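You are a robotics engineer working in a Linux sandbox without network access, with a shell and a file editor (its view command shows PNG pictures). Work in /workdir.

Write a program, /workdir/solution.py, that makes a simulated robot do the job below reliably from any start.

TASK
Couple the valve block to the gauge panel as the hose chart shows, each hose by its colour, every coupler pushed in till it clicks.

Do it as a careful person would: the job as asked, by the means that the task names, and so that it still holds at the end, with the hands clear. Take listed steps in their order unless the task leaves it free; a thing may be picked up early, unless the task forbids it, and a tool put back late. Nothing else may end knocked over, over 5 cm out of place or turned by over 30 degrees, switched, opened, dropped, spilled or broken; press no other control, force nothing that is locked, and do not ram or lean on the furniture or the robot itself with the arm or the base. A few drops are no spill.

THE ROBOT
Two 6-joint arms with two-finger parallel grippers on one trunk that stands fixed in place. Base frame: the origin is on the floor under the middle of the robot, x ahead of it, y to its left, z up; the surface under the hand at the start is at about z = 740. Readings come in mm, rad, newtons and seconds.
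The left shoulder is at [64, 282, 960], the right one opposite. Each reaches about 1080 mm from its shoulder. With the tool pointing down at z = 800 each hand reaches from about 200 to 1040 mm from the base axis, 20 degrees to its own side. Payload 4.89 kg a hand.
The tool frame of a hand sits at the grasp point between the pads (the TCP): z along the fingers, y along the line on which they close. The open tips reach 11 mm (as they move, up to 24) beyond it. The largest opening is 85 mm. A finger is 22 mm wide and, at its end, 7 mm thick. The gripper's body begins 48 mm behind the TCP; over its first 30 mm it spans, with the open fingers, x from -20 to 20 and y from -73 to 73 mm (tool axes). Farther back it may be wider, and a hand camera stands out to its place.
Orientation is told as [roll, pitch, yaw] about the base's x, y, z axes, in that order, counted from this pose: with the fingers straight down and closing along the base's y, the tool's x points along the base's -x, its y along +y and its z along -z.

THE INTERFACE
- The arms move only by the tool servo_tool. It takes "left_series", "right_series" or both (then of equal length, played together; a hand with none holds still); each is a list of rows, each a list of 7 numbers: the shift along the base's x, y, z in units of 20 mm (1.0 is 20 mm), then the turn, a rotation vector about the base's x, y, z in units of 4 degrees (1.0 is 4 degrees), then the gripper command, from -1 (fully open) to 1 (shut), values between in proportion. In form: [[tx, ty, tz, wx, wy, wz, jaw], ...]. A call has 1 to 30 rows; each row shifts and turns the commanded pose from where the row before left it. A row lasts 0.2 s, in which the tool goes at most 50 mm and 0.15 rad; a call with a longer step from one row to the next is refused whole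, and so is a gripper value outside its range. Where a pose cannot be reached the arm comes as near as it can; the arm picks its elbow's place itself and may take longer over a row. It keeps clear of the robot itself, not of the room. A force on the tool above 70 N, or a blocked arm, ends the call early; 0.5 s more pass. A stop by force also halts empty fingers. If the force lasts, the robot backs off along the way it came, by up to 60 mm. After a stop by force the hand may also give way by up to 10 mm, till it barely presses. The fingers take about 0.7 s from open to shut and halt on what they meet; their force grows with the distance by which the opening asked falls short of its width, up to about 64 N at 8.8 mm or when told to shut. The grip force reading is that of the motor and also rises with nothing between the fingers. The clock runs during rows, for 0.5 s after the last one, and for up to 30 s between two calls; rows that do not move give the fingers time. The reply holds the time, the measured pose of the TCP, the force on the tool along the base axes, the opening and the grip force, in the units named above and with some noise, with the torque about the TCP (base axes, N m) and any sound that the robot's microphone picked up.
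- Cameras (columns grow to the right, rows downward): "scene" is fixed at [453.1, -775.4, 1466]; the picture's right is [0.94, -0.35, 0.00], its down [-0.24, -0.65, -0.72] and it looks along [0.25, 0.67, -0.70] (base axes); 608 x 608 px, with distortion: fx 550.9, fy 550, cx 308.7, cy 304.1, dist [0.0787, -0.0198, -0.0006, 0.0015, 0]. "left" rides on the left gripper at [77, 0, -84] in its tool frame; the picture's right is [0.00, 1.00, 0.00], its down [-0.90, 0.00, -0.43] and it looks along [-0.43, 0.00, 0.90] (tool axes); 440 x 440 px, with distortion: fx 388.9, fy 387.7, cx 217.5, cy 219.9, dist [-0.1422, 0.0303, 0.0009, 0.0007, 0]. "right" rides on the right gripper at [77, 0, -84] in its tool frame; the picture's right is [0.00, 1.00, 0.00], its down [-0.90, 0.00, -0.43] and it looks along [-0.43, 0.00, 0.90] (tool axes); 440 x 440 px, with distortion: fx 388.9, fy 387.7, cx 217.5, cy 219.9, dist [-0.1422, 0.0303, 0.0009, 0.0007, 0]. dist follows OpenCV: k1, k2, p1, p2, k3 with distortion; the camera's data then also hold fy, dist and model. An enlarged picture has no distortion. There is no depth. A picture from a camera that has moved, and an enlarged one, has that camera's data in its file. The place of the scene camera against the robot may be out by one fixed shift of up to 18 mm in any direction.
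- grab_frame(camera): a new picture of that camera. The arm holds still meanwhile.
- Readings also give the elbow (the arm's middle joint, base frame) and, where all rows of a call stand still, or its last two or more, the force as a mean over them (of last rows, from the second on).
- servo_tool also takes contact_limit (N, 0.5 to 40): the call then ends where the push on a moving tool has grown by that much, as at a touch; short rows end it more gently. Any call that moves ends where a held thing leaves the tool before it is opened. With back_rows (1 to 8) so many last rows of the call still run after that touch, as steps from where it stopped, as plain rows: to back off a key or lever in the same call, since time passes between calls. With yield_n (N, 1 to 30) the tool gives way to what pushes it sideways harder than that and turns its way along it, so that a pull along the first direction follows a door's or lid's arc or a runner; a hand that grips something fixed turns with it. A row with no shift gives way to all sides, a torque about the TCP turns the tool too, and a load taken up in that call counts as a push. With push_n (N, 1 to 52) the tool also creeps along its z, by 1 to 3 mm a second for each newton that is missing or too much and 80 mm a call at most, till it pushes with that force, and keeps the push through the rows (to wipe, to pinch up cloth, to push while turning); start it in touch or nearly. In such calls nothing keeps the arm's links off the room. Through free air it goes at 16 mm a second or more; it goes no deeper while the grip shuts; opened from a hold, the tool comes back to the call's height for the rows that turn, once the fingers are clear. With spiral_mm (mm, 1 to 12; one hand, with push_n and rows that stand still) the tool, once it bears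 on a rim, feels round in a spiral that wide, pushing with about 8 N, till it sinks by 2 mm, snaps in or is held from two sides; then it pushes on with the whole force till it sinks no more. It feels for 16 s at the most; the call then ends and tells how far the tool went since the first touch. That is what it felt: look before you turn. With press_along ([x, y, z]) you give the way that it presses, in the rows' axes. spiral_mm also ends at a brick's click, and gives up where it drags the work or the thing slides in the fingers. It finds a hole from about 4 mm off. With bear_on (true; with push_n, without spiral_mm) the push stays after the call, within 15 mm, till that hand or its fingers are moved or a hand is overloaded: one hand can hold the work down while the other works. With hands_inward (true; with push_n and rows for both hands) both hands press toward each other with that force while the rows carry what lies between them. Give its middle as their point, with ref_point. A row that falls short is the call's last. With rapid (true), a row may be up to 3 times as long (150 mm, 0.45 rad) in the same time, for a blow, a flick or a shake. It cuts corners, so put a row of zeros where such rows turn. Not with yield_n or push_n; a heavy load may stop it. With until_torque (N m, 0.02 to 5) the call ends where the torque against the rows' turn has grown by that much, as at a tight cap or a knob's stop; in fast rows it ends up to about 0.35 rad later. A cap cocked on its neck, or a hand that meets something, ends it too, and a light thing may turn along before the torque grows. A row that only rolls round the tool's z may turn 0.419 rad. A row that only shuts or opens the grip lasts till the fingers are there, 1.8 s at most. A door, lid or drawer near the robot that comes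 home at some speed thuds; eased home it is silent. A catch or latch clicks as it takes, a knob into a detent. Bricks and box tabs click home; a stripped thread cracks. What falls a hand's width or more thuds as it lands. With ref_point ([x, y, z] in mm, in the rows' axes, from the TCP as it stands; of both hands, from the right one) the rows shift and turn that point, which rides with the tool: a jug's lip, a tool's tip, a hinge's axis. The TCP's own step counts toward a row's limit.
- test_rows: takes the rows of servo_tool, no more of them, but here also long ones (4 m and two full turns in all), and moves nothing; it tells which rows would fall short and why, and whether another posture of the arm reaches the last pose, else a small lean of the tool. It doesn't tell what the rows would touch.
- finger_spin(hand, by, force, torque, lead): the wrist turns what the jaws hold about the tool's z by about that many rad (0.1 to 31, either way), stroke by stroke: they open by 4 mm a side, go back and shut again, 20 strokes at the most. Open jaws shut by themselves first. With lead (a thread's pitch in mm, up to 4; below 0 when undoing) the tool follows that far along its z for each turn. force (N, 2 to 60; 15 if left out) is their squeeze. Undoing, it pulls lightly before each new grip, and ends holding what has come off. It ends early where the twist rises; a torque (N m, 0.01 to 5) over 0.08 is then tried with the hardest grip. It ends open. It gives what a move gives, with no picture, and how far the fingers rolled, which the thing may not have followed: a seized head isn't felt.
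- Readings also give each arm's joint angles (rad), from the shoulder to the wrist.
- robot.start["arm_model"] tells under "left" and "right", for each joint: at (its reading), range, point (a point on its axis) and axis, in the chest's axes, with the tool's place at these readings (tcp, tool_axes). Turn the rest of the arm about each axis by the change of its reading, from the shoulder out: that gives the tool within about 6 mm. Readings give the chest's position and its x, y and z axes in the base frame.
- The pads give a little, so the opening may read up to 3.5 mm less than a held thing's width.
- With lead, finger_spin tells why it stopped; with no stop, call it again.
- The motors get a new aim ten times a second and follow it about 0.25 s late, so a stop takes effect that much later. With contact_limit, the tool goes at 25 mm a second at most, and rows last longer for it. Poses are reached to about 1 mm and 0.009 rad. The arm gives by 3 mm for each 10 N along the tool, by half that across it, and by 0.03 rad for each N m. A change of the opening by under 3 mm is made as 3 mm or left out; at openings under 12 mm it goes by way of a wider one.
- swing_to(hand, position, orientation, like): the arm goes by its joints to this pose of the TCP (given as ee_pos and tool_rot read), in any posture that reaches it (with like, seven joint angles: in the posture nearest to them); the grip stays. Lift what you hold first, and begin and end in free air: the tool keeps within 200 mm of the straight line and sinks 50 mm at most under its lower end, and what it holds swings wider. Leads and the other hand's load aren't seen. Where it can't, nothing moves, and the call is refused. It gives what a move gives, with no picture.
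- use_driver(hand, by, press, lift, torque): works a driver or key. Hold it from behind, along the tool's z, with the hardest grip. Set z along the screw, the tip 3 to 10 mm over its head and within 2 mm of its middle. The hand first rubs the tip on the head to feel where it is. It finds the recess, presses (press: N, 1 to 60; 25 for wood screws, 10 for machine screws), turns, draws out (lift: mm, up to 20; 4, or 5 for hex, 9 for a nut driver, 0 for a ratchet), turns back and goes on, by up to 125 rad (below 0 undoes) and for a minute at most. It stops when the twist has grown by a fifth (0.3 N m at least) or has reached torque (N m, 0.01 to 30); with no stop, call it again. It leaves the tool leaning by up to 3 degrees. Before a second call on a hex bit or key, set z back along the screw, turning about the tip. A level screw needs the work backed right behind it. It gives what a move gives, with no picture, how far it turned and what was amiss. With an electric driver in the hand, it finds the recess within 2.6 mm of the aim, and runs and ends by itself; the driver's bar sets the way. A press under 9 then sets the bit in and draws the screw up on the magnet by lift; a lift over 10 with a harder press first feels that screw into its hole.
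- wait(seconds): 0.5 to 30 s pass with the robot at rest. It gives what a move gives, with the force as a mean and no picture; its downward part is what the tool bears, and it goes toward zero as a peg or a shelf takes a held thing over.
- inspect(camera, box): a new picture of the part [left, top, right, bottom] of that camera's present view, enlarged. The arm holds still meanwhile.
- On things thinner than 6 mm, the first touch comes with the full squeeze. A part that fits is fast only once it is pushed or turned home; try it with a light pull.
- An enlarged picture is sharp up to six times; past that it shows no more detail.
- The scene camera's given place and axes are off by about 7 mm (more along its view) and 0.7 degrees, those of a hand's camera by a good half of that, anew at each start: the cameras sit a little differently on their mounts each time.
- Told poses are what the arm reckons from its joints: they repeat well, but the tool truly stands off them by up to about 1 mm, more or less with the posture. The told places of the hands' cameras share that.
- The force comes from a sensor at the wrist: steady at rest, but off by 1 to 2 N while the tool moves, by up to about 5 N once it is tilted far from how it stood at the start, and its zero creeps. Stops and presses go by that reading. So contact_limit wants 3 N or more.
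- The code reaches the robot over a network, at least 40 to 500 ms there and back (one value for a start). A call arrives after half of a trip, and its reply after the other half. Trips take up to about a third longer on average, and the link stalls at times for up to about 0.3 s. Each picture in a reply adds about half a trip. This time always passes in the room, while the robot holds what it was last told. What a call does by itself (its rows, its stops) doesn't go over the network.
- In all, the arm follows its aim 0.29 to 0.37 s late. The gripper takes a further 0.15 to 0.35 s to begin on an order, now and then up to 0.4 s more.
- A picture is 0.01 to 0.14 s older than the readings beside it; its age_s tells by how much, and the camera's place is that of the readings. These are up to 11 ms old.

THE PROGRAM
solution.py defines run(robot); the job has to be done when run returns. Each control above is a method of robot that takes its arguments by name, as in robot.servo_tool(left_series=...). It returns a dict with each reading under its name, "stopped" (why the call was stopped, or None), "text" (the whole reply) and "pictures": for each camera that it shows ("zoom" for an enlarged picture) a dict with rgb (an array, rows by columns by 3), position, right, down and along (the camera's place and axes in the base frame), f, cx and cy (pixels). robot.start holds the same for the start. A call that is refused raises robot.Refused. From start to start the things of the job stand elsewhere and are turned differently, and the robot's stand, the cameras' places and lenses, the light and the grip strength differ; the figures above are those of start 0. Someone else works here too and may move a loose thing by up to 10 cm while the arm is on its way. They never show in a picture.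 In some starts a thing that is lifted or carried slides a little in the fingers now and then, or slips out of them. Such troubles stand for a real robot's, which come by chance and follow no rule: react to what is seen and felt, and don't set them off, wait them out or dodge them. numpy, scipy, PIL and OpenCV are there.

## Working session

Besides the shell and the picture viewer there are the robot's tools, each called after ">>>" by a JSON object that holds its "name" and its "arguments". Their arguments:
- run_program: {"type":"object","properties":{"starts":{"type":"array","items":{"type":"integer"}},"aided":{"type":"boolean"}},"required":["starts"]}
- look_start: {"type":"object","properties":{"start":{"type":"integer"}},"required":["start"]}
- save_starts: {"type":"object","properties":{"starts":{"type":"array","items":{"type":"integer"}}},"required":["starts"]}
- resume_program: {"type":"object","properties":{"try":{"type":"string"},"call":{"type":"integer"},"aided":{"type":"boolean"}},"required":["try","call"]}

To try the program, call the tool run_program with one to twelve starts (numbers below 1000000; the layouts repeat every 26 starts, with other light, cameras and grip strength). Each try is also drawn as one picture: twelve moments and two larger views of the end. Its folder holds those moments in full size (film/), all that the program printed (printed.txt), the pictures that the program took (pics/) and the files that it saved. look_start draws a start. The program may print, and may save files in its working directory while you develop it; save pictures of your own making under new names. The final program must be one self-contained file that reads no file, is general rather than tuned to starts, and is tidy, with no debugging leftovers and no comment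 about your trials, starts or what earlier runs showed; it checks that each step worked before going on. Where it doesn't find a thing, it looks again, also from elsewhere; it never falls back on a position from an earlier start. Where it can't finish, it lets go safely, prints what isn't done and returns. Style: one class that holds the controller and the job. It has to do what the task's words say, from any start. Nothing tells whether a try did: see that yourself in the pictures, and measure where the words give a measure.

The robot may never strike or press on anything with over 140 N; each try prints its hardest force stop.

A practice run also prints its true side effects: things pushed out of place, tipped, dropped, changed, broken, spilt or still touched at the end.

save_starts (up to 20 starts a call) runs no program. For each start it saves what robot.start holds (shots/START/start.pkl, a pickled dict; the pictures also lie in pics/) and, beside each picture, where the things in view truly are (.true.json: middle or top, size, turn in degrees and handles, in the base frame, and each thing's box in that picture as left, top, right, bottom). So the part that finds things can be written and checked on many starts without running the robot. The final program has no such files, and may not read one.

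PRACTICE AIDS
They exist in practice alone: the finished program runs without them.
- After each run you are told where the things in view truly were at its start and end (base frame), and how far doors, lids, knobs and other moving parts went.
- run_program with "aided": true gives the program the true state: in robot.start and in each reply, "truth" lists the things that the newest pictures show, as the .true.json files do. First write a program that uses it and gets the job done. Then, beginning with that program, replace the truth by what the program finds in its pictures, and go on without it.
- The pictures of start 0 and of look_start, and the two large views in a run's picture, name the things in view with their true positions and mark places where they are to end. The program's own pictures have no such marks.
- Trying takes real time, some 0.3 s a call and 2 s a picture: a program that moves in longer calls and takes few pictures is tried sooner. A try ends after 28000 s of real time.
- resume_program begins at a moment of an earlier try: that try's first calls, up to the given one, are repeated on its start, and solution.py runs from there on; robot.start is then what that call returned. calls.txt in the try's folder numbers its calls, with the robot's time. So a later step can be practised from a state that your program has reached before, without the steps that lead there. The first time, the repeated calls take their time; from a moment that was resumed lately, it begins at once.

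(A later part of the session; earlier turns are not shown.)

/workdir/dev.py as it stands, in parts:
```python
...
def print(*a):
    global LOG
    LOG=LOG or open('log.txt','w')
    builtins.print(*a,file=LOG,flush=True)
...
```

```bash
cd /workdir && grep -v "  \. \[" runs/039_start178/log.txt | cut -c1-330 | sed -n 170,290p
```

```text
2114.5 c420 v48    > press_again (0 2)
2117.6 c422 v48      > press_home left (0 2) [747.6  91.8 825.1] 0 50
2132.8 c431 v48        < rock_down 40.0 cpu 0.03
2135.4 c433 v48          swinging
2147.5 c435 v48        < stays_home True cpu 0.03
2151.9 c439 v48  < work_on True cpu 0.13
2151.9 c439 v48  RECHECK (1 1)
2151.9 c439 v48  > work_on green
2151.9 c439 v48    > press_again (1 1)
2155.5 c441 v48      > press_home left (1 1) [885.2 150.7 817.1] -10 50
2180.2 c455 v48        < rock_down 54.3 cpu 0.07
2182.8 c457 v48          swinging
2194.9 c459 v48        < stays_home False cpu 0.03
2194.9 c459 v48        > draw_out left (1 1) -10 50 5.0
2205.4 c467 v48          HEARD pop
Trouble: the left hand is caught
2260.2 c477 v48  > recover
2260.2 c477 v48  > work_on green
2260.2 c477 v48    > clear_port left (1 1)
2262.2 c478 v48      !! ["stopped in row 3 (left hand): the force on the tool changed by as much as was asked; the commanded pose now lies on the row's line, as far along as the tool got"]
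Trouble: the left arm could not go on
2262.2 c479 v48  > recover
2262.2 c479 v48  > work_on green
2262.2 c479 v48    > plug left (1 1)
2264.3 c480 v48      !! ["stopped in row 3 (left hand): the force on the tool changed by as much as was asked; the commanded pose now lies on the row's line, as far along as the tool got"]
Trouble: the left arm could not go on
2264.3 c481 v48  > recover
2264.3 c481 v48  > work_on green
2264.3 c481 v48    > plug left (1 1)
2266.2 c482 v48      !! ["stopped in row 3 (left hand): the force on the tool changed by as much as was asked; the commanded pose now lies on the row's line, as far along as the tool got"]
Trouble: the left arm could not go on
2266.2 c483 v48  > recover
2266.2 c483 v48  > work_on green
2266.2 c483 v48    > plug left (1 1)
2268.3 c484 v48      !! ["stopped in row 3 (left hand): the force on the tool changed by as much as was asked; the commanded pose now lies on the row's line, as far along as the tool got"]
Trouble: the left arm could not go on
2268.3 c485 v48  > recover
2268.3 c485 v48  > work_on green
2268.3 c485 v48    > plug left (1 1)
2270.3 c486 v48      !! ["stopped in row 3 (left hand): the force on the tool changed by as much as was asked; the commanded pose now lies on the row's line, as far along as the tool got"]
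Trouble: the left arm could not go on
2270.3 c487 v48  > recover
2270.3 c487 v48  > work_on green
2270.3 c487 v48    > plug left (1 1)
2272.2 c488 v48      !! ["stopped in row 3 (left hand): the force on the tool changed by as much as was asked; the commanded pose now lies on the row's line, as far along as the tool got"]
Trouble: the left arm could not go on
2272.2 c489 v48  > recover
2272.2 c489 v48  > work_on green
2272.2 c489 v48    > plug left (1 1)
2274.2 c490 v48      !! ["stopped in row 3 (left hand): the force on the tool changed by as much as was asked; the commanded pose now lies on the row's line, as far along as the tool got"]
Trouble: the left arm could not go on
2274.2 c491 v48  > recover
2274.2 c491 v48  > work_on green
2274.2 c491 v48    > plug left (1 1)
2276.2 c492 v48      !! ["stopped in row 3 (left hand): the force on the tool changed by as much as was asked; the commanded pose now lies on the row's line, as far along as the tool got"]
Trouble: the left arm could not go on
2276.2 c493 v48  > recover
2276.2 c493 v48  > work_on green
2276.2 c493 v48    > plug left (1 1)
2278.2 c494 v48      !! ["stopped in row 3 (left hand): the force on the tool changed by as much as was asked; the commanded pose now lies on the row's line, as far along as the tool got"]
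Trouble: the left arm could not go on
2278.2 c495 v48  > recover
2278.2 c495 v48  > work_on green
2278.2 c495 v48    > plug left (1 1)
2280.2 c496 v48      !! ["stopped in row 3 (left hand): the force on the tool changed by as much as was asked; the commanded pose now lies on the row's line, as far along as the tool got"]
Trouble: the left arm could not go on
2280.2 c497 v48  > recover
2280.2 c497 v48  > work_on green
2280.2 c497 v48    > plug left (1 1)
2282.4 c498 v48      !! ["stopped in row 3 (left hand): the force on the tool changed by as much as was asked; the commanded pose now lies on the row's line, as far along as the tool got"]
Trouble: the left arm could not go on
2282.4 c499 v48  > recover
2282.4 c499 v48  > work_on green
2282.4 c499 v48    > plug left (1 1)
2284.5 c500 v48      !! ["stopped in row 2 (left hand): the force on the tool changed by as much as was asked; the commanded pose now lies on the row's line, as far along as the tool got"]
Trouble: the left arm could not go on
2284.5 c501 v48  > recover
2284.5 c501 v48  > work_on green
2284.5 c501 v48    > plug left (1 1)
2286.5 c502 v48      !! ["stopped in row 3 (left hand): the force on the tool changed by as much as was asked; the commanded pose now lies on the row's line, as far along as the tool got"]
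Trouble: the left arm could not go on
2286.5 c503 v48  > recover
2286.5 c503 v48  > work_on green
2286.5 c503 v48    > plug left (1 1)
2288.4 c504 v48      !! ["stopped in row 3 (left hand): the force on the tool changed by as much as was asked; the commanded pose now lies on the row's line, as far along as the tool got"]
Trouble: the left arm could not go on
2288.4 c505 v48  > recover
2288.4 c505 v48  > work_on green
2288.4 c505 v48    > plug left (1 1)
2290.4 c506 v48      !! ["stopped in row 3 (left hand): the force on the tool changed by as much as was asked; the commanded pose now lies on the row's line, as far along as the tool got"]
Trouble: the left arm could not go on
2290.4 c507 v48  > recover
2290.4 c507 v48  > lay_down left
2290.4 c508 v48    HEARD pop
2298.2 c508 v48    !! ['heard: pop', "stopped in row 9 (left hand): the force on the tool changed by as much as was asked; the commanded pose now lies on the row's line, as far along as the tool got"]
Trouble: the left arm could not go on
2298.2 c508 v48  > recover
2303.2 c510 v48  RECHECK (0 5)
2303.2 c510 v48  > work_on orange
2303.2 c510 v48    > press_again (0 5)
2327.5 c513 v48      > press_home right (0 5) [747.9 -45.4 822.7] 0 50
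2342.6 c522 v48        < rock_down 39.1 cpu 0.03
2345.6 c524 v48          swinging
2357.7 c526 v48        < stays_home False cpu 0.02
2357.7 c526 v48        > draw_out right (0 5) 0 50 5.0
2367.1 c533 v48          HEARD pop
Trouble: the coupler did not click at port L
2377.5 c535 v48  > recover
2377.5 c535 v48  > work_on orange
2377.5 c535 v48    > plug right (0 5)
2381.3 c538 v49      < sleeve_front 5.0 cpu 0.02
2393.2 c545 v49        < held_sideways True cpu 0.01
2393.2 c545 v49      < enter_bore True cpu 0.01
2393.2 c545 v49      > press_home right (0 5) [747.9 -45.7 829.7] 0 50
2401.5 c551 v49          HEARD snap
2406.5 c553 v49        < rock_down 23.9 cpu 0.02
2410.7 c557 v49  < work_on True cpu 0.14
2410.7 c557 v49  RECHECK (1 3)
2410.7 c557 v49  > work_on orange
2410.7 c557 v49    > press_again (1 3)
2427.4 c561 v49      > press_home left (1 3) [885.9  42.7 817.1] -50 50
```

```bash
cd /workdir && grep -n "def " core.py | sed -n 50,140p; sed -n '/def holds_sleeve/,/def nose_in_hand/p' core.py | head -230
```

```text
470:    def paint(self, view, distance, darkness=0.47):
487:    def pixels_of(self, view, colour, distance):
493:    def with_colour(painted, light, colour):
497:    def disc(width):
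502:    def find_labels(self, view):
523:    def fit_edge(self, view, white, start, end, inside):
540:    def name_labels(self, view, labels):
556:    def find_rig(self):
567:    def calibrate(self, hand):
589:        def misses(x):
607:    def bench_tint(self, views):
620:    def read_chart(self):
631:    def chart_rows(self, view, distance):
662:    def top_view(self, view):
670:    def survey(self, strips):
683:    def read_map(plan, points, outside=UNSEEN):
689:    def cells_beside(self, plan, coupler, backward, across):
694:    def crowding(self, plan, coupler):
698:    def find_couplers(self, plan, light, colour):
706:        def patch(layer, backward, across):
732:    def nose_axis(self, coupler):
736:    def sleeve_gap(view, directions, middle, axes):
747:    def sleeve_outline(self, view, coupler, distance):
770:    def fit_sleeve(self, sightings):
785:        def placed(change):
789:        def misses(change):
807:    def sleeve_front(self, view, coupler, reach):
823:    def hose_side(self, view, coupler):
831:    def examine(self, coupler, flip=False):
854:    def side_of(self, coupler):
857:    def failures_at(self, coupler):
860:    def find_end(self, colour):
879:    def hanging_sleeve(self, view, colour, guess, within=True):
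892:    def look_at_hanging(self, hand, guess, aside=25.0):
895:    def find_rider(self, before, after, colour, guess):
914:    def await_rest(self, whole, colour, guess):
927:    def find_hanging(self, hand, colour, guess):
951:    def fit_hanging(self, views, colour, middle):
961:    def order_of_work(self):
992:    def anchor(self, colour):
996:    def free_ports(self, colour):
999:    def grasp_pose(self, coupler, lean):
1005:    def can_grasp(self, hand, coupler, lean, fixtures):
1010:    def plug_yaw(self, hand, port, lean):
1029:    def best_way(self, coupler):
1045:    def hanging_place(self, hand):
1053:    def hanging_grasp(self, hand, coupler):
1067:    def share_out(self, colour):
1079:    def pick(self, hand, coupler, lean):
1095:    def recentred(self, view, coupler, reach):
1102:    def grasp(self, hand, coupler, lean):
1120:    def take_hold(self, hand, coupler, lean):
1129:    def holds_sleeve(self, hand):
1132:    def check_grip(self, hand):
1136:    def hoist(self, hand):
1164:    def take_hanging(self, hand, colour, guess):
1187:    def paired(self):
1192:    def part_hoses(self, hand):
1207:    def carry(self, hand, place, yaw, pitch):
1221:    def beside(self, hand, place):
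1226:    def lay_down(self, hand):
1246:    def release(self, hand):
1253:    def heard_click(self):
1256:    def nose_in_hand(self, hand):
1264:    def plug(self, hand, port):
1303:    def balk(self, port):
1308:    def clear_port(self, holder, port):
1324:    def pinch_poses(self, hand, port):
1334:    def lift_hose(self, hand, place, yaw, pitch, outward):
1347:    def sweep_mouth(self, hand, place, yaw, pitch, way):
1353:    def enter_bore(self, hand, nose, mouth):
1366:    def held_sideways(self, hand):
1376:    def press_home(self, hand, port, shoulder, yaw, lean):
1402:    def holds_fast(self, hand, idle):
1415:    def rock_down(self, hand, yaw, limit):
1436:    def back_off(self, hand, yaw, pitch):
1443:    def come_to(self, port):
1459:    def press_again(self, port):
1464:    def unplug(self, port):
1468:    def draw_out(self, hand, port, yaw, lean, gap):
1493:    def check_ports(self):
1515:    def port_name(port):
1518:    def work_on(self, colour):
1552:    def recover(self):
1558:    def let_go(self):
1564:    def attempt(self, step, *arguments):
1573:    def connect(self, colour):
1580:    def undone(self):
1584:    def do_job(self):
1600:    def run(self):
1609:def run(robot):
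    def holds_sleeve(self, hand):
        return -1.2 < self.state[hand + "_width"] - 2 * RADIUS < 1.8

    def check_grip(self, hand):
        if not self.holds_sleeve(hand):
            raise Trouble("the coupler slipped out of the fingers")

    def hoist(self, hand):
        """Lift a hose by the held end till it hangs free beside the rig; gives the colour and place of the end to take.

        That is its other end, or an end of a second hose that is wound round it.
        """
        self.take_over(hand)
        held, side = self.held[hand], SIDE[hand]
        yaw, pitch = side * TWISTS[held["hoists"]], np.clip(held["lean"] - 60.0, -45.0, -30.0)
        self.side[held["colour"]], held["hoists"] = side, held["hoists"] + 1
        x, y, z = self.to_rig(self.pose(hand)[0])
        way = [(self.to_base([max(x, -70.0), y, max(z, 140.0)]), *self.angles(hand)),
               (self.to_base([max(x, -70.0), y, HIGHEST]), 0.0, -40.0)]
        if side * y < 150.0:        # the hanging end is to pass in front of the coupled hoses
            way += [(self.to_base([-130.0, across, HIGHEST]), 0.0, -40.0) for across in (y, side * 220.0)]
        end = self.hanging_place(hand)
        top = end + self.turn("z", yaw) @ [held["lean"] - 105.0, 0.0, HANG]
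        self.move(hand, way + [(self.at_height(top, HIGHEST), side * TWISTS[0], -40.0)], speed=25.0, contact_limit=18.0)
        self.check_grip(hand)
        before = self.look_at_hanging(OTHER[hand], end)
        self.move(hand, [(top, yaw, pitch)], speed=15.0)
        self.check_grip(hand)
        rider = before and self.find_rider(before, self.picture(OTHER[hand]), held["colour"], end)
        if not rider:
            return held["colour"], end
        lift = np.clip(end[2] - rider[1][2], 0.0, HIGHEST - HOISTED) * UP
        self.move(hand, [(top + lift, yaw, pitch)], speed=15.0)
        return rider[0], rider[1] + lift

    def take_hanging(self, hand, colour, guess):
        """Take an end that hangs below the other hand; two hands that then hold one hose are brought side by side."""
        holder = OTHER[hand]
        coupler = self.find_hanging(hand, colour, guess)
        self.check_grip(holder)
        way = coupler and self.hanging_grasp(hand, coupler)
        if not way:
            raise Trouble(f"the hanging end of the {colour} hose was not {'within reach' if coupler else 'found'}")
        (place, *angles), lean = way
        before = place - 70.0 * self.turn("z", angles[0])[:, 0]
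        self.opening[hand] = 40.0
        self.move(hand, [(before - 40.0 * self.turn("z", angles[0])[:, 0], *angles), (before, *angles)], speed=20.0)
        self.move(hand, [(place, *angles)], speed=8.0, rest=1)
        self.take_hold(hand, coupler, lean)
        self.check_grip(holder)
        if not self.paired():
            return self.part_hoses(holder)
        top = self.pose(holder)[0]
        beside = self.at_height(top + SIDE[hand] * SPAN * self.rig_axes[:, 1], CARRIED)
        self.move(hand, [(beside, 0.0, lean - 90.0)], speed=20.0)
        self.move(holder, [(self.at_height(top, CARRIED), -25.0 * SIDE[holder], self.angles(holder)[1])], speed=20.0)
        self.check_grip(hand)

    def paired(self):
        """Whether the hands hold the two ends of one hose."""
        left, right = self.held.values()
        return bool(left and right) and left["colour"] == right["colour"]

    def part_hoses(self, hand):
        """Draw the hoses that the two hands hold out of each other, and lay down the one that this hand has hoisted."""
        other, side = OTHER[hand], SIDE[hand]
        start, angles = self.pose(other)[0], self.angles(other)
        way = [(self.at_height(start, 450.0), *angles), (self.to_base([-70.0, side * 120.0, HOISTED + 70.0]), 0.0, -40.0),
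               (self.to_base([-70.0, -side * 500.0, HIGHEST]), 0.0, -40.0)]
        apart = (self.go(hand, self.to_base([-70.0, side * 500.0, HIGHEST]), 0.0, -40.0, speed=25.0, contact_limit=12.0)
                 and self.follow(other, way, speed=25.0, contact_limit=12.0))
        if not apart:
            self.go(other, self.at_height(start, CARRIED), *angles, speed=15.0)
            self.release(other)
            raise Trouble("two hoses would not come apart")
        self.pause(10.0)
        self.lay_down(hand)

    def carry(self, hand, place, yaw, pitch):
        """Take a held coupler to a pose over a place, above the coupled hoses; a hand on the other end keeps beside it."""
        other = OTHER[hand]
        self.take_over(hand)
        start = self.pose(hand)[0]
        x, y, z = self.to_rig(start)
        if z < CARRIED - 40.0:
            inward = self.to_base([x, np.clip(y, -220.0, 220.0), CARRIED])
            self.move(hand, [(self.at_height(start, max(z, 130.0)), *self.angles(hand)), (inward, yaw, pitch)], speed=25.0)
        poses = {hand: (self.at_height(place, CARRIED), yaw, pitch)}
        if self.paired():
            poses[other] = self.beside(other, place)
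        self.move_together(poses)

    def beside(self, hand, place):
        """The pose in which a hand with a coupler leaves room for the other hand to work at a place."""
        return (self.at_height(place + SIDE[hand] * SPAN * self.rig_axes[:, 1], CARRIED),
                -25.0 * SIDE[hand], max(self.held[hand]["lean"] - 90.0, -50.0))

    def lay_down(self, hand):
        """Put a held coupler down on the bench, as far out as its hose allows."""
        held, side = self.held[hand], SIDE[hand]
        anchor, yaw, pitch = self.anchor(held["colour"]), 0.0, max(held["lean"] - 90.0, -50.0)
        alone = not (anchor or self.paired())
        if alone:
            spot = self.to_base([-20.0, 480.0 * side, 35.0])
        else:
            spot = self.to_base([-90.0, self.label_place(*anchor)[1] + 130.0 * side if anchor else SPAN * side, 45.0])
        if alone and self.to_rig(self.pose(hand)[0])[2] > HOISTED - 30.0:   # a hanging hose is drawn out, so as not to kink
            yaw = -40.0 * side
            pitch = max([pitch] + [lean for lean in np.arange(-30.0, held["lean"], 5.0) if self.reaches(hand, spot, yaw, lean)])
            self.take_over(hand)
            self.move(hand, [(self.to_base([160.0, 300.0 * side, HOISTED - 30.0]), 0.0, -30.0),
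                             (self.at_height(spot, CARRIED), yaw, min(pitch, 0.0))], speed=20.0)
        else:
            self.carry(hand, spot, yaw, pitch)
        self.go(hand, spot, yaw, pitch, speed=15.0, contact_limit=10.0)
        self.release(hand)

    def release(self, hand):
        self.set_jaws(hand, max(AJAR, self.opening[hand]))
        self.held[hand] = None
        self.shift(hand, 40.0 * UP, contact_limit=12.0)

    # ------------------------------------------------------------------ plugging

    def heard_click(self):
        return any("snap" in sound or "click" in sound for sound in self.sounds)

    def nose_in_hand(self, hand):
```

```bash
cd /workdir && for d in runs/033_* runs/034_*; do echo "$d: $(grep -c 'could not go on' $d/printed.txt) $(grep -c 'is caught' $d/printed.txt) | $(grep Trouble $d/printed.txt | cut -c10-60 | tr '\n' ';' | cut -c1-420)"; done
```

```text
runs/033_start156: 1 0 | the hanging end of the black hose was not found;the hanging end of the black hose was not found;the left arm could not go on;no click at port 2;
runs/033_start157: 0 0 | the hanging end of the yellow hose was not within r;the hanging end of the yellow hose was not within r;
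runs/033_start158: 0 0 | the fingers met something beside the blue coupler;
runs/033_start159: 1 0 | the left arm could not go on;no click at port 1;
runs/033_start160: 0 0 | the hanging end of the orange hose was not within r;
runs/033_start161: 1 0 | the right arm could not go on;the fingers met something beside the blue coupler;the fingers met something beside the blue coupler;the fingers met something beside the blue coupler;the fingers met something beside the black coupler;the fingers met something beside the black coupler;the fingers met something beside the black coupler;the fingers met something beside the black coupler;no click at port 2;the fingers met s
runs/033_start162: 0 0 | the fingers met something beside the blue coupler;
runs/033_start163: 0 0 | the hanging end of the blue hose was not within rea;the hanging end of the yellow hose was not within r;
runs/033_start164: 0 0 | 
runs/033_start165: 0 0 | the coupler slipped out of the fingers;no click at port 2;
runs/033_start166: 0 0 | the fingers met something beside the red coupler;
runs/033_start167: 0 0 | the coupler slipped out of the fingers;
runs/034_start168: 0 0 | the coupler slipped out of the fingers;
runs/034_start169: 4 0 | the fingers met something beside the orange coupler;the fingers met something beside the orange coupler;the fingers met something beside the orange coupler;the fingers met something beside the orange coupler;the right arm could not go on;the right arm could not go on;the right arm could not go on;the right arm could not go on;no click at port 2;
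runs/034_start170: 0 0 | the fingers met something beside the blue coupler;the fingers met something beside the blue coupler;the fingers met something beside the blue coupler;
runs/034_start171: 0 0 | the hanging end of the orange hose was not within r;no click at port R;no click at port B;no click at port B;
runs/034_start172: 1 0 | the hanging end of the yellow hose was not within r;the coupler slipped out of the fingers;the right arm could not go on;
runs/034_start173: 0 0 | no click at port 1;
runs/034_start174: 0 0 | no click at port 5;no click at port 5;
runs/034_start175: 1 0 | the coupler slipped out of the fingers;the left and the right arm could not go on;the hanging end of the red hose was not within reac;
runs/034_start176: 0 0 | the fingers met something beside the orange coupler;no click at port T;no click at port T;
runs/034_start177: 0 0 | the hanging end of the yellow hose was not within r;
runs/034_start178: 0 0 | no click at port 4;no click at port 2;no click at port 2;no click at port 2;the fingers met something beside the red coupler;
runs/034_start179: 1 0 | the left arm could not go on;the hanging end of the blue hose was not within rea;
```

```bash
cd /workdir && ls runs/034_start169 | head; grep -n -i "stop" runs/034_start169/calls.txt | head -40 | cut -c1-260; sed -n 1,5p runs/034_start169/calls.txt | cut -c1-300
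```

```text
calls.txt
film
film.png
pics
printed.txt
solution.py
1 1.2 s servo_tool
2 3.5 s servo_tool
3 5.6 s servo_tool
4 5.8 s grab_frame
5 7.9 s servo_tool
```

```bash
cd /workdir && cat runs/034_start169/printed.txt | cut -c1-200; awk '{print $2,$4}' runs/034_start169/calls.txt | awk '{printf "%d:%s:%s ", NR,$1,substr($2,1,2)} END{print ""}' | fold -w 200 | sed -n 8,30p; cat recon.py | head -40
```

```text
Trouble: the fingers met something beside the orange coupler
Trouble: the fingers met something beside the orange coupler
Trouble: the fingers met something beside the orange coupler
Trouble: the fingers met something beside the orange coupler
Trouble: the right arm could not go on
Trouble: the right arm could not go on
Trouble: the right arm could not go on
Trouble: the right arm could not go on
Trouble: no click at port 2
All six hoses are coupled.
:240.9:se 123:243.0:se 124:245.1:se 125:246.4:se 126:247.8:se 127:249.5:se 128:251.2:se 129:259.6:se 130:262.9:se 131:263.1:gr 132:264.7:se 133:267.0:se 134:267.2:gr 135:269.9:se 136:272.4:se 137:272.
6:gr 138:273.4:in 139:274.8:se 140:275.0:gr 141:275.8:in 142:283.5:se 143:286.4:se 144:287.7:se 145:287.9:gr 146:290.6:se 147:292.3:se 148:293.9:se 149:323.5:se 150:329.4:se 151:334.5:se 152:334.7:gr 
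153:337.7:se 154:337.9:gr 155:339.2:se 156:339.4:gr 157:339.8:in 158:341.1:wa 159:341.4:in 160:347.2:wa 161:347.5:in 162:348.8:wa 163:349.1:in 164:354.9:wa 165:355.2:in 166:356.5:wa 167:356.8:in 168:3
62.7:wa 169:362.9:in 170:364.2:wa 171:364.5:in 172:365.8:wa 173:366.1:in 174:367.4:wa 175:367.7:in 176:370.1:se 177:370.4:gr 178:370.7:in 179:373.7:se 180:376.6:se 181:378.2:se 182:381.7:se 183:385.8:
se 184:389.7:se 185:392.4:se 186:392.6:gr 187:395.0:se 188:396.3:se 189:399.6:se 190:400.9:se 191:402.2:se 192:403.3:se 193:404.7:se 194:406.6:se 195:408.3:se 196:410.3:se 197:412.4:se 198:414.5:se 19
9:415.8:se 200:417.9:se 201:419.6:se 202:421.2:se 203:428.3:se 204:431.8:se 205:434.7:se 206:437.4:se 207:437.6:gr 208:440.0:se 209:441.3:se 210:444.5:se 211:445.8:se 212:447.1:se 213:448.1:se 214:449
.6:se 215:451.5:se 216:453.2:se 217:455.3:se 218:457.3:se 219:458.6:se 220:460.1:se 221:461.8:se 222:463.4:se 223:471.5:se 224:475.2:se 225:477.9:se 226:478.1:gr 227:479.6:se 228:481.6:se 229:481.8:gr
 230:484.5:se 231:487.2:se 232:487.4:gr 233:488.1:in 234:489.7:se 235:489.9:gr 236:490.6:in 237:498.2:se 238:501.3:se 239:502.5:se 240:502.8:gr 241:504.8:se 242:506.7:se 243:508.2:se 244:510.7:se 245:
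522.6:se 246:525.0:se 247:525.3:gr 248:526.8:se 249:529.0:se 250:529.2:gr 251:531.8:se 252:537.5:se 253:537.7:gr 254:538.3:in 255:539.9:se 256:540.2:gr 257:540.8:in 258:548.4:se 259:555.3:se 260:556.6
:se 261:557.9:se 262:558.1:gr 263:559.7:se 264:561.6:se 265:562.7:se 266:565.2:se 267:577.0:se 268:579.3:se 269:579.5:gr 270:581.2:se 271:583.2:se 272:583.5:gr 273:585.9:se 274:588.4:se 275:588.6:gr 2
76:589.3:in 277:590.9:se 278:591.3:gr 279:591.9:in 280:599.6:se 281:602.3:se 282:603.6:se 283:603.8:gr 284:606.2:se 285:608.0:se 286:609.1:se 287:611.6:se 288:623.5:se 289:626.0:se 290:626.2:gr 291:62
7.8:se 292:629.8:se 293:630.1:gr 294:632.6:se 295:632.8:gr 296:633.5:in 297:635.1:se 298:635.3:gr 299:635.9:in 300:643.5:se 301:646.4:se 302:647.7:se 303:647.9:gr 304:650.5:se 305:652.4:se 306:653.4:s
e 307:656.0:se 308:668.3:se 309:670.4:se 310:670.6:gr 311:672.1:se 312:674.2:se 313:674.5:gr 314:677.0:se 315:682.9:se 316:683.1:gr 317:683.8:in 318:685.4:se 319:685.7:gr 320:686.4:in 321:694.0:se 322
:700.8:se 323:702.1:se 324:703.4:se 325:703.6:gr 326:706.5:se 327:707.6:se 328:709.9:se 329:711.5:se 330:721.8:se 331:724.1:se 332:726.2:se 333:728.4:se 334:730.0:se 335:732.5:se 336:743.2:se 337:743.
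4:gr 338:745.7:se 339:756.0:se 340:756.3:gr 341:763.7:se 342:764.0:gr 343:764.6:in 344:769.2:se 345:769.5:gr 346:770.1:in 347:777.7:se 348:792.0:se 349:793.3:se 350:793.5:gr 351:796.4:se 352:797.4:se 
353:799.1:se 354:800.8:se 355:831.0:se 356:834.4:se 357:839.3:se 358:839.5:gr 359:846.1:se 360:846.3:gr 361:847.5:se 362:847.8:gr 363:848.1:in 364:849.5:wa 365:849.7:in 366:851.1:wa 367:851.3:in 368:8
52.6:wa 369:852.9:in 370:855.3:se 371:855.6:gr 372:855.9:in 373:859.1:se 374:862.2:se 375:863.8:se 376:867.3:se 377:880.7:se 378:890.8:se 379:893.5:se 380:893.8:gr 381:896.1:se 382:897.4:se 383:900.6:
se 384:901.8:se 385:903.1:se 386:904.2:se 387:905.7:se 388:907.5:se 389:909.2:se 390:911.3:se 391:913.4:se 392:915.5:se 393:917.6:se 394:919.6:se 395:921.7:se 396:923.0:se 397:924.9:se 398:926.6:se 39
9:928.2:se 400:931.1:se 401:936.2:se 402:943.2:se 403:971.9:se 404:980.3:se 405:987.7:se 406:988.0:gr 407:990.4:se 408:991.7:se 409:994.9:se 410:996.2:se 411:997.5:se 412:998.5:se 413:1000.0:se 414:10
01.9:se 415:1003.6:se 416:1005.6:se 417:1007.7:se 418:1009.8:se 419:1011.1:se 420:1012.5:se 421:1014.2:se 422:1015.9:se 423:1024.0:se 424:1044.6:se 425:1047.2:se 426:1047.5:gr 427:1048.9:se 428:1051.2
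:se 429:1051.4:gr 430:1054.1:se 431:1056.8:se 432:1057.0:gr 433:1057.7:in 434:1059.3:se 435:1059.5:gr 436:1060.2:in 437:1062.3:se 438:1065.1:se 439:1066.4:se 440:1066.6:gr 441:1069.4:se 442:1070.5:se 
443:1072.2:se 444:1073.9:se 445:1104.2:se 446:1108.4:se 447:1113.5:se 448:1113.7:gr 449:1116.7:se 450:1116.9:gr 451:1118.4:se 452:1118.6:gr 453:1119.0:in 454:1120.4:wa 455:1120.6:in 456:1122.0:wa 457:
1122.2:in 458:1123.5:wa 459:1123.8:in 460:1126.2:se 461:1126.5:gr 462:1126.8:in 463:1129.8:se 464:1132.7:se 465:1134.3:se 466:1137.8:se 467:1141.8:se 468:1145.2:se 469:1148.0:se 470:1148.3:gr 471:1150
# usage: recon.py rundir -> rebuilds calibration from the saved pictures, writes rundir/recon.pkl
import sys,glob,os,json,pickle,cv2,numpy as np
from core import *
d=sys.argv[1].rstrip('/')
n=int(d.split('start')[1])
st=pickle.load(open('/workdir/shots/%d/start.pkl'%(n%26),'rb'))
class R: start=st; Refused=RuntimeError
files=sorted([f for f in glob.glob(d+'/pics/*.png') if 'zoom' not in f and '000_' not in f],key=lambda f:int(os.path.basename(f).split('_')[0]))
def load(j,f):
    shot=json.load(open(f[:-4]+'.json')); hand='left' if 'left' in f else 'right'
    shot={**shot,**shot.get('camera',{})} if isinstance(shot.get('camera'),dict) else shot
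    ax=np.array([shot["right"], shot["down"], shot["along"]]); pos=np.array(shot['position'],float)
    t=np.radians(CAMERA_TILT); C=np.array([[0,1,0],[-np.cos(t),0,-np.sin(t)],[-np.sin(t),0,np.cos(t)]])
    tool=ax.T@C
    view={"hand":hand,"rgb":cv2.imread(f)[...,::-1].astype(np.float32),"tool":(pos-tool@CAMERA,tool),"opening":85.0,"lens":np.array(shot.get("dist",np.zeros(5)),float),
      "K":np.array([[shot["f"],0,shot["cx"]],[0,shot.get("fy",shot["f"]),shot["cy"]],[0,0,1.0]]),"told":(pos,ax)}
    return j.mounted(view,j.mount[hand])
class J(HoseJob):
    k=0
    def look(self,hand,target,distance,yaw,pitch=CAMERA_TILT,aside=0.0):
        if self.vantage(hand,target,distance,yaw,pitch,aside) is None: return None
        self.busy=hand; f=files[self.k]; self.k+=1; assert hand in f,(hand,f)
        return load(self,f)
def build():
    j=J(R); j.find_rig()
    for h in ('right','left'): j.calibrate(h)
    j.read_chart(); return j
if __name__=='__main__':
    j=build(); order=j.order_of_work(); print(j.rig,j.mount,j.chart,order,j.side)
    pickle.dump((None,{k:getattr(j,k) for k in 'origin rig_axes rig mount tint standing clicked chart side awkward busy held parked balks blocked'.split()},None),open(d+'/recon.pkl','wb'))
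    port=(GAUGE,1); j.standing={p:c for c in ('orange','yellow','black') for p in j.chart[c]}; j.standing[(VALVE,3)]='green'
    for hand in HANDS:
      mouth=j.port_place(port,hand)
      for yaw in SIDE[hand]*np.array([-80.,-45,-10.]):
        for pitch in (-10.,-25.,-40.):
            place=mouth+5*UP-j.attitude(yaw,pitch)@(HEEL+TOE)/2
            print(hand,yaw,pitch,np.round(j.posture(hand,place+100*UP,j.attitude(yaw,pitch))[:2]),round(j.clearance(hand,place,yaw,pitch),1))
```

View /workdir/runs/034_start169/film.png

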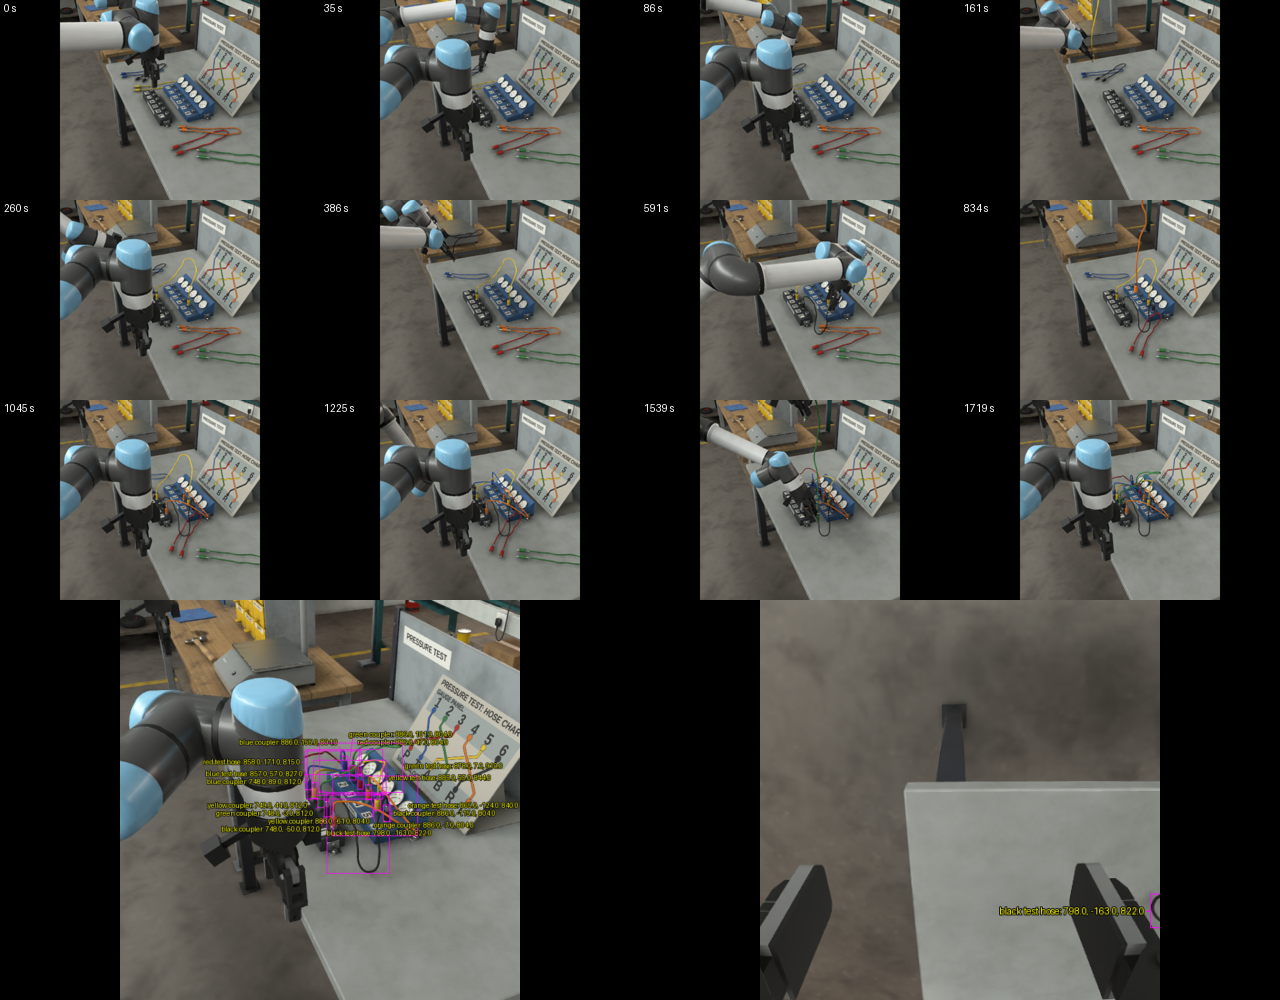

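```bash
cd /workdir && sed -n 1376,1435p core.py && awk 'length>130{print FILENAME": "FNR}' core.py; python - <<'EOF'
import ast,re
s=open('core.py').read()
t=ast.parse(s)
names=[n.name for n in ast.walk(t) if isinstance(n,ast.FunctionDef)]
for n in t.body:
    if isinstance(n,ast.Assign):
        for x in ast.walk(n.targets[0]):
            if isinstance(x,ast.Name): names.append(x.id)
for n in names:
    if len(re.findall(r'\b%s\b'%n,s))<2: print('unused',n)
print([l for l in s.split('\n') if re.search(r'open\(|pickle|truth|start \d|trial',l)])
EOF
python -m pyflakes core.py 2>&1 | head; cp core.py solution.py; cp core.py solution_v7b.py
```

```text
    def press_home(self, hand, port, shoulder, yaw, lean):
        """Take a standing coupler by its ferrule and push it home; one that does not click is drawn out again."""
        axes, ahead = self.attitude(yaw, lean - 90.0), self.turn("z", yaw)[:, 0]
        self.sounds.clear()
        for higher in (2.0, 6.0, 10.0):
            self.set_jaws(hand, AJAR - 3.0)
            self.go(hand, shoulder - 0.5 * ahead + higher * UP - axes @ TOE, yaw, lean - 90.0, speed=8.0, rest=1)
            width = self.set_jaws(hand, 0.0)
            if width < 13.5:
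                break
        if width < 7.5:
            del self.standing[port]
            self.back_off(hand, yaw, lean - 90.0)
            raise Trouble(f"no coupler stands in port {self.port_name(port)}")
        idle, limit = self.force(hand), PUSHES[min(self.balks[port], len(PUSHES) - 1)]
        push = self.rock_down(hand, yaw, limit) if width < 13.5 else 0.0
        clicked, gap = self.heard_click(), self.point(hand, TOE)[2] - self.port_place(port, hand)[2] - SLEEVE
        down = clicked or (gap < 0.8 and 7.5 < self.state[hand + "_width"] < 13.5)
        if (clicked and push < EASY_PUSH) or (down and self.holds_fast(hand, idle)):
            self.clicked.add(port)
            self.back_off(hand, yaw, lean - 90.0)
            return
        self.balk(port)
        self.draw_out(hand, port, yaw, lean, 5.0)
        raise Trouble(f"the coupler {'did not hold' if down else 'did not click'} at port {self.port_name(port)}")

    def holds_fast(self, hand, idle):
        """Try a coupler that has gone down with a light pull; with a hose pinched under its sleeve it comes up again."""
        height = self.point(hand, TOE)[2]
        for _ in range(16):
            self.shift(hand, 1.2 * UP, rest=1)
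            pull = (idle - self.force(hand))[2]
            if self.point(hand, TOE)[2] > height + 3.0:
                break
            if pull > LIGHT_PULL:
                self.shift(hand, -pull / STIFFNESS * UP)
                return True
        return False

    def rock_down(self, hand, yaw, limit):
        """Push on a coupler's shoulder till it has clicked, or with this force at most; gives the push that it took.

        The hand rocks the coupler meanwhile, so that it cannot wedge.
        """
        (ahead, across, _), idle = self.turn("z", yaw).T, self.force(hand)
        phase, clicked, hardest = np.linspace(0.0, np.pi, 7)[:, None], False, 0.0
        self.shift(hand, -15.0 * UP - 1.5 * ahead, speed=3.0)
        for swing in range(14):
            push = (self.force(hand) - idle)[2]
            if clicked or self.state[hand + "_width"] < 7.5:
                break
            clicked, hardest = self.heard_click(), max(push, hardest)
            if push > (30.0 if clicked else limit):
                break
            path = ((-1) ** (swing + 1) * 4.5 * np.sin(phase) * ahead + (-1) ** (swing // 2) * 2.0 * np.sin(2 * phase) * across
                    - 2.5 * phase / np.pi * UP)
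            self.play({hand: [self.row(hand, step) for step in np.diff(path, axis=0)]})
        self.shift(hand, max(push, 0.0) / STIFFNESS * UP + 1.5 * ahead)
        return hardest

unused __init__
[]
python3.13: No module named pyflakes
```

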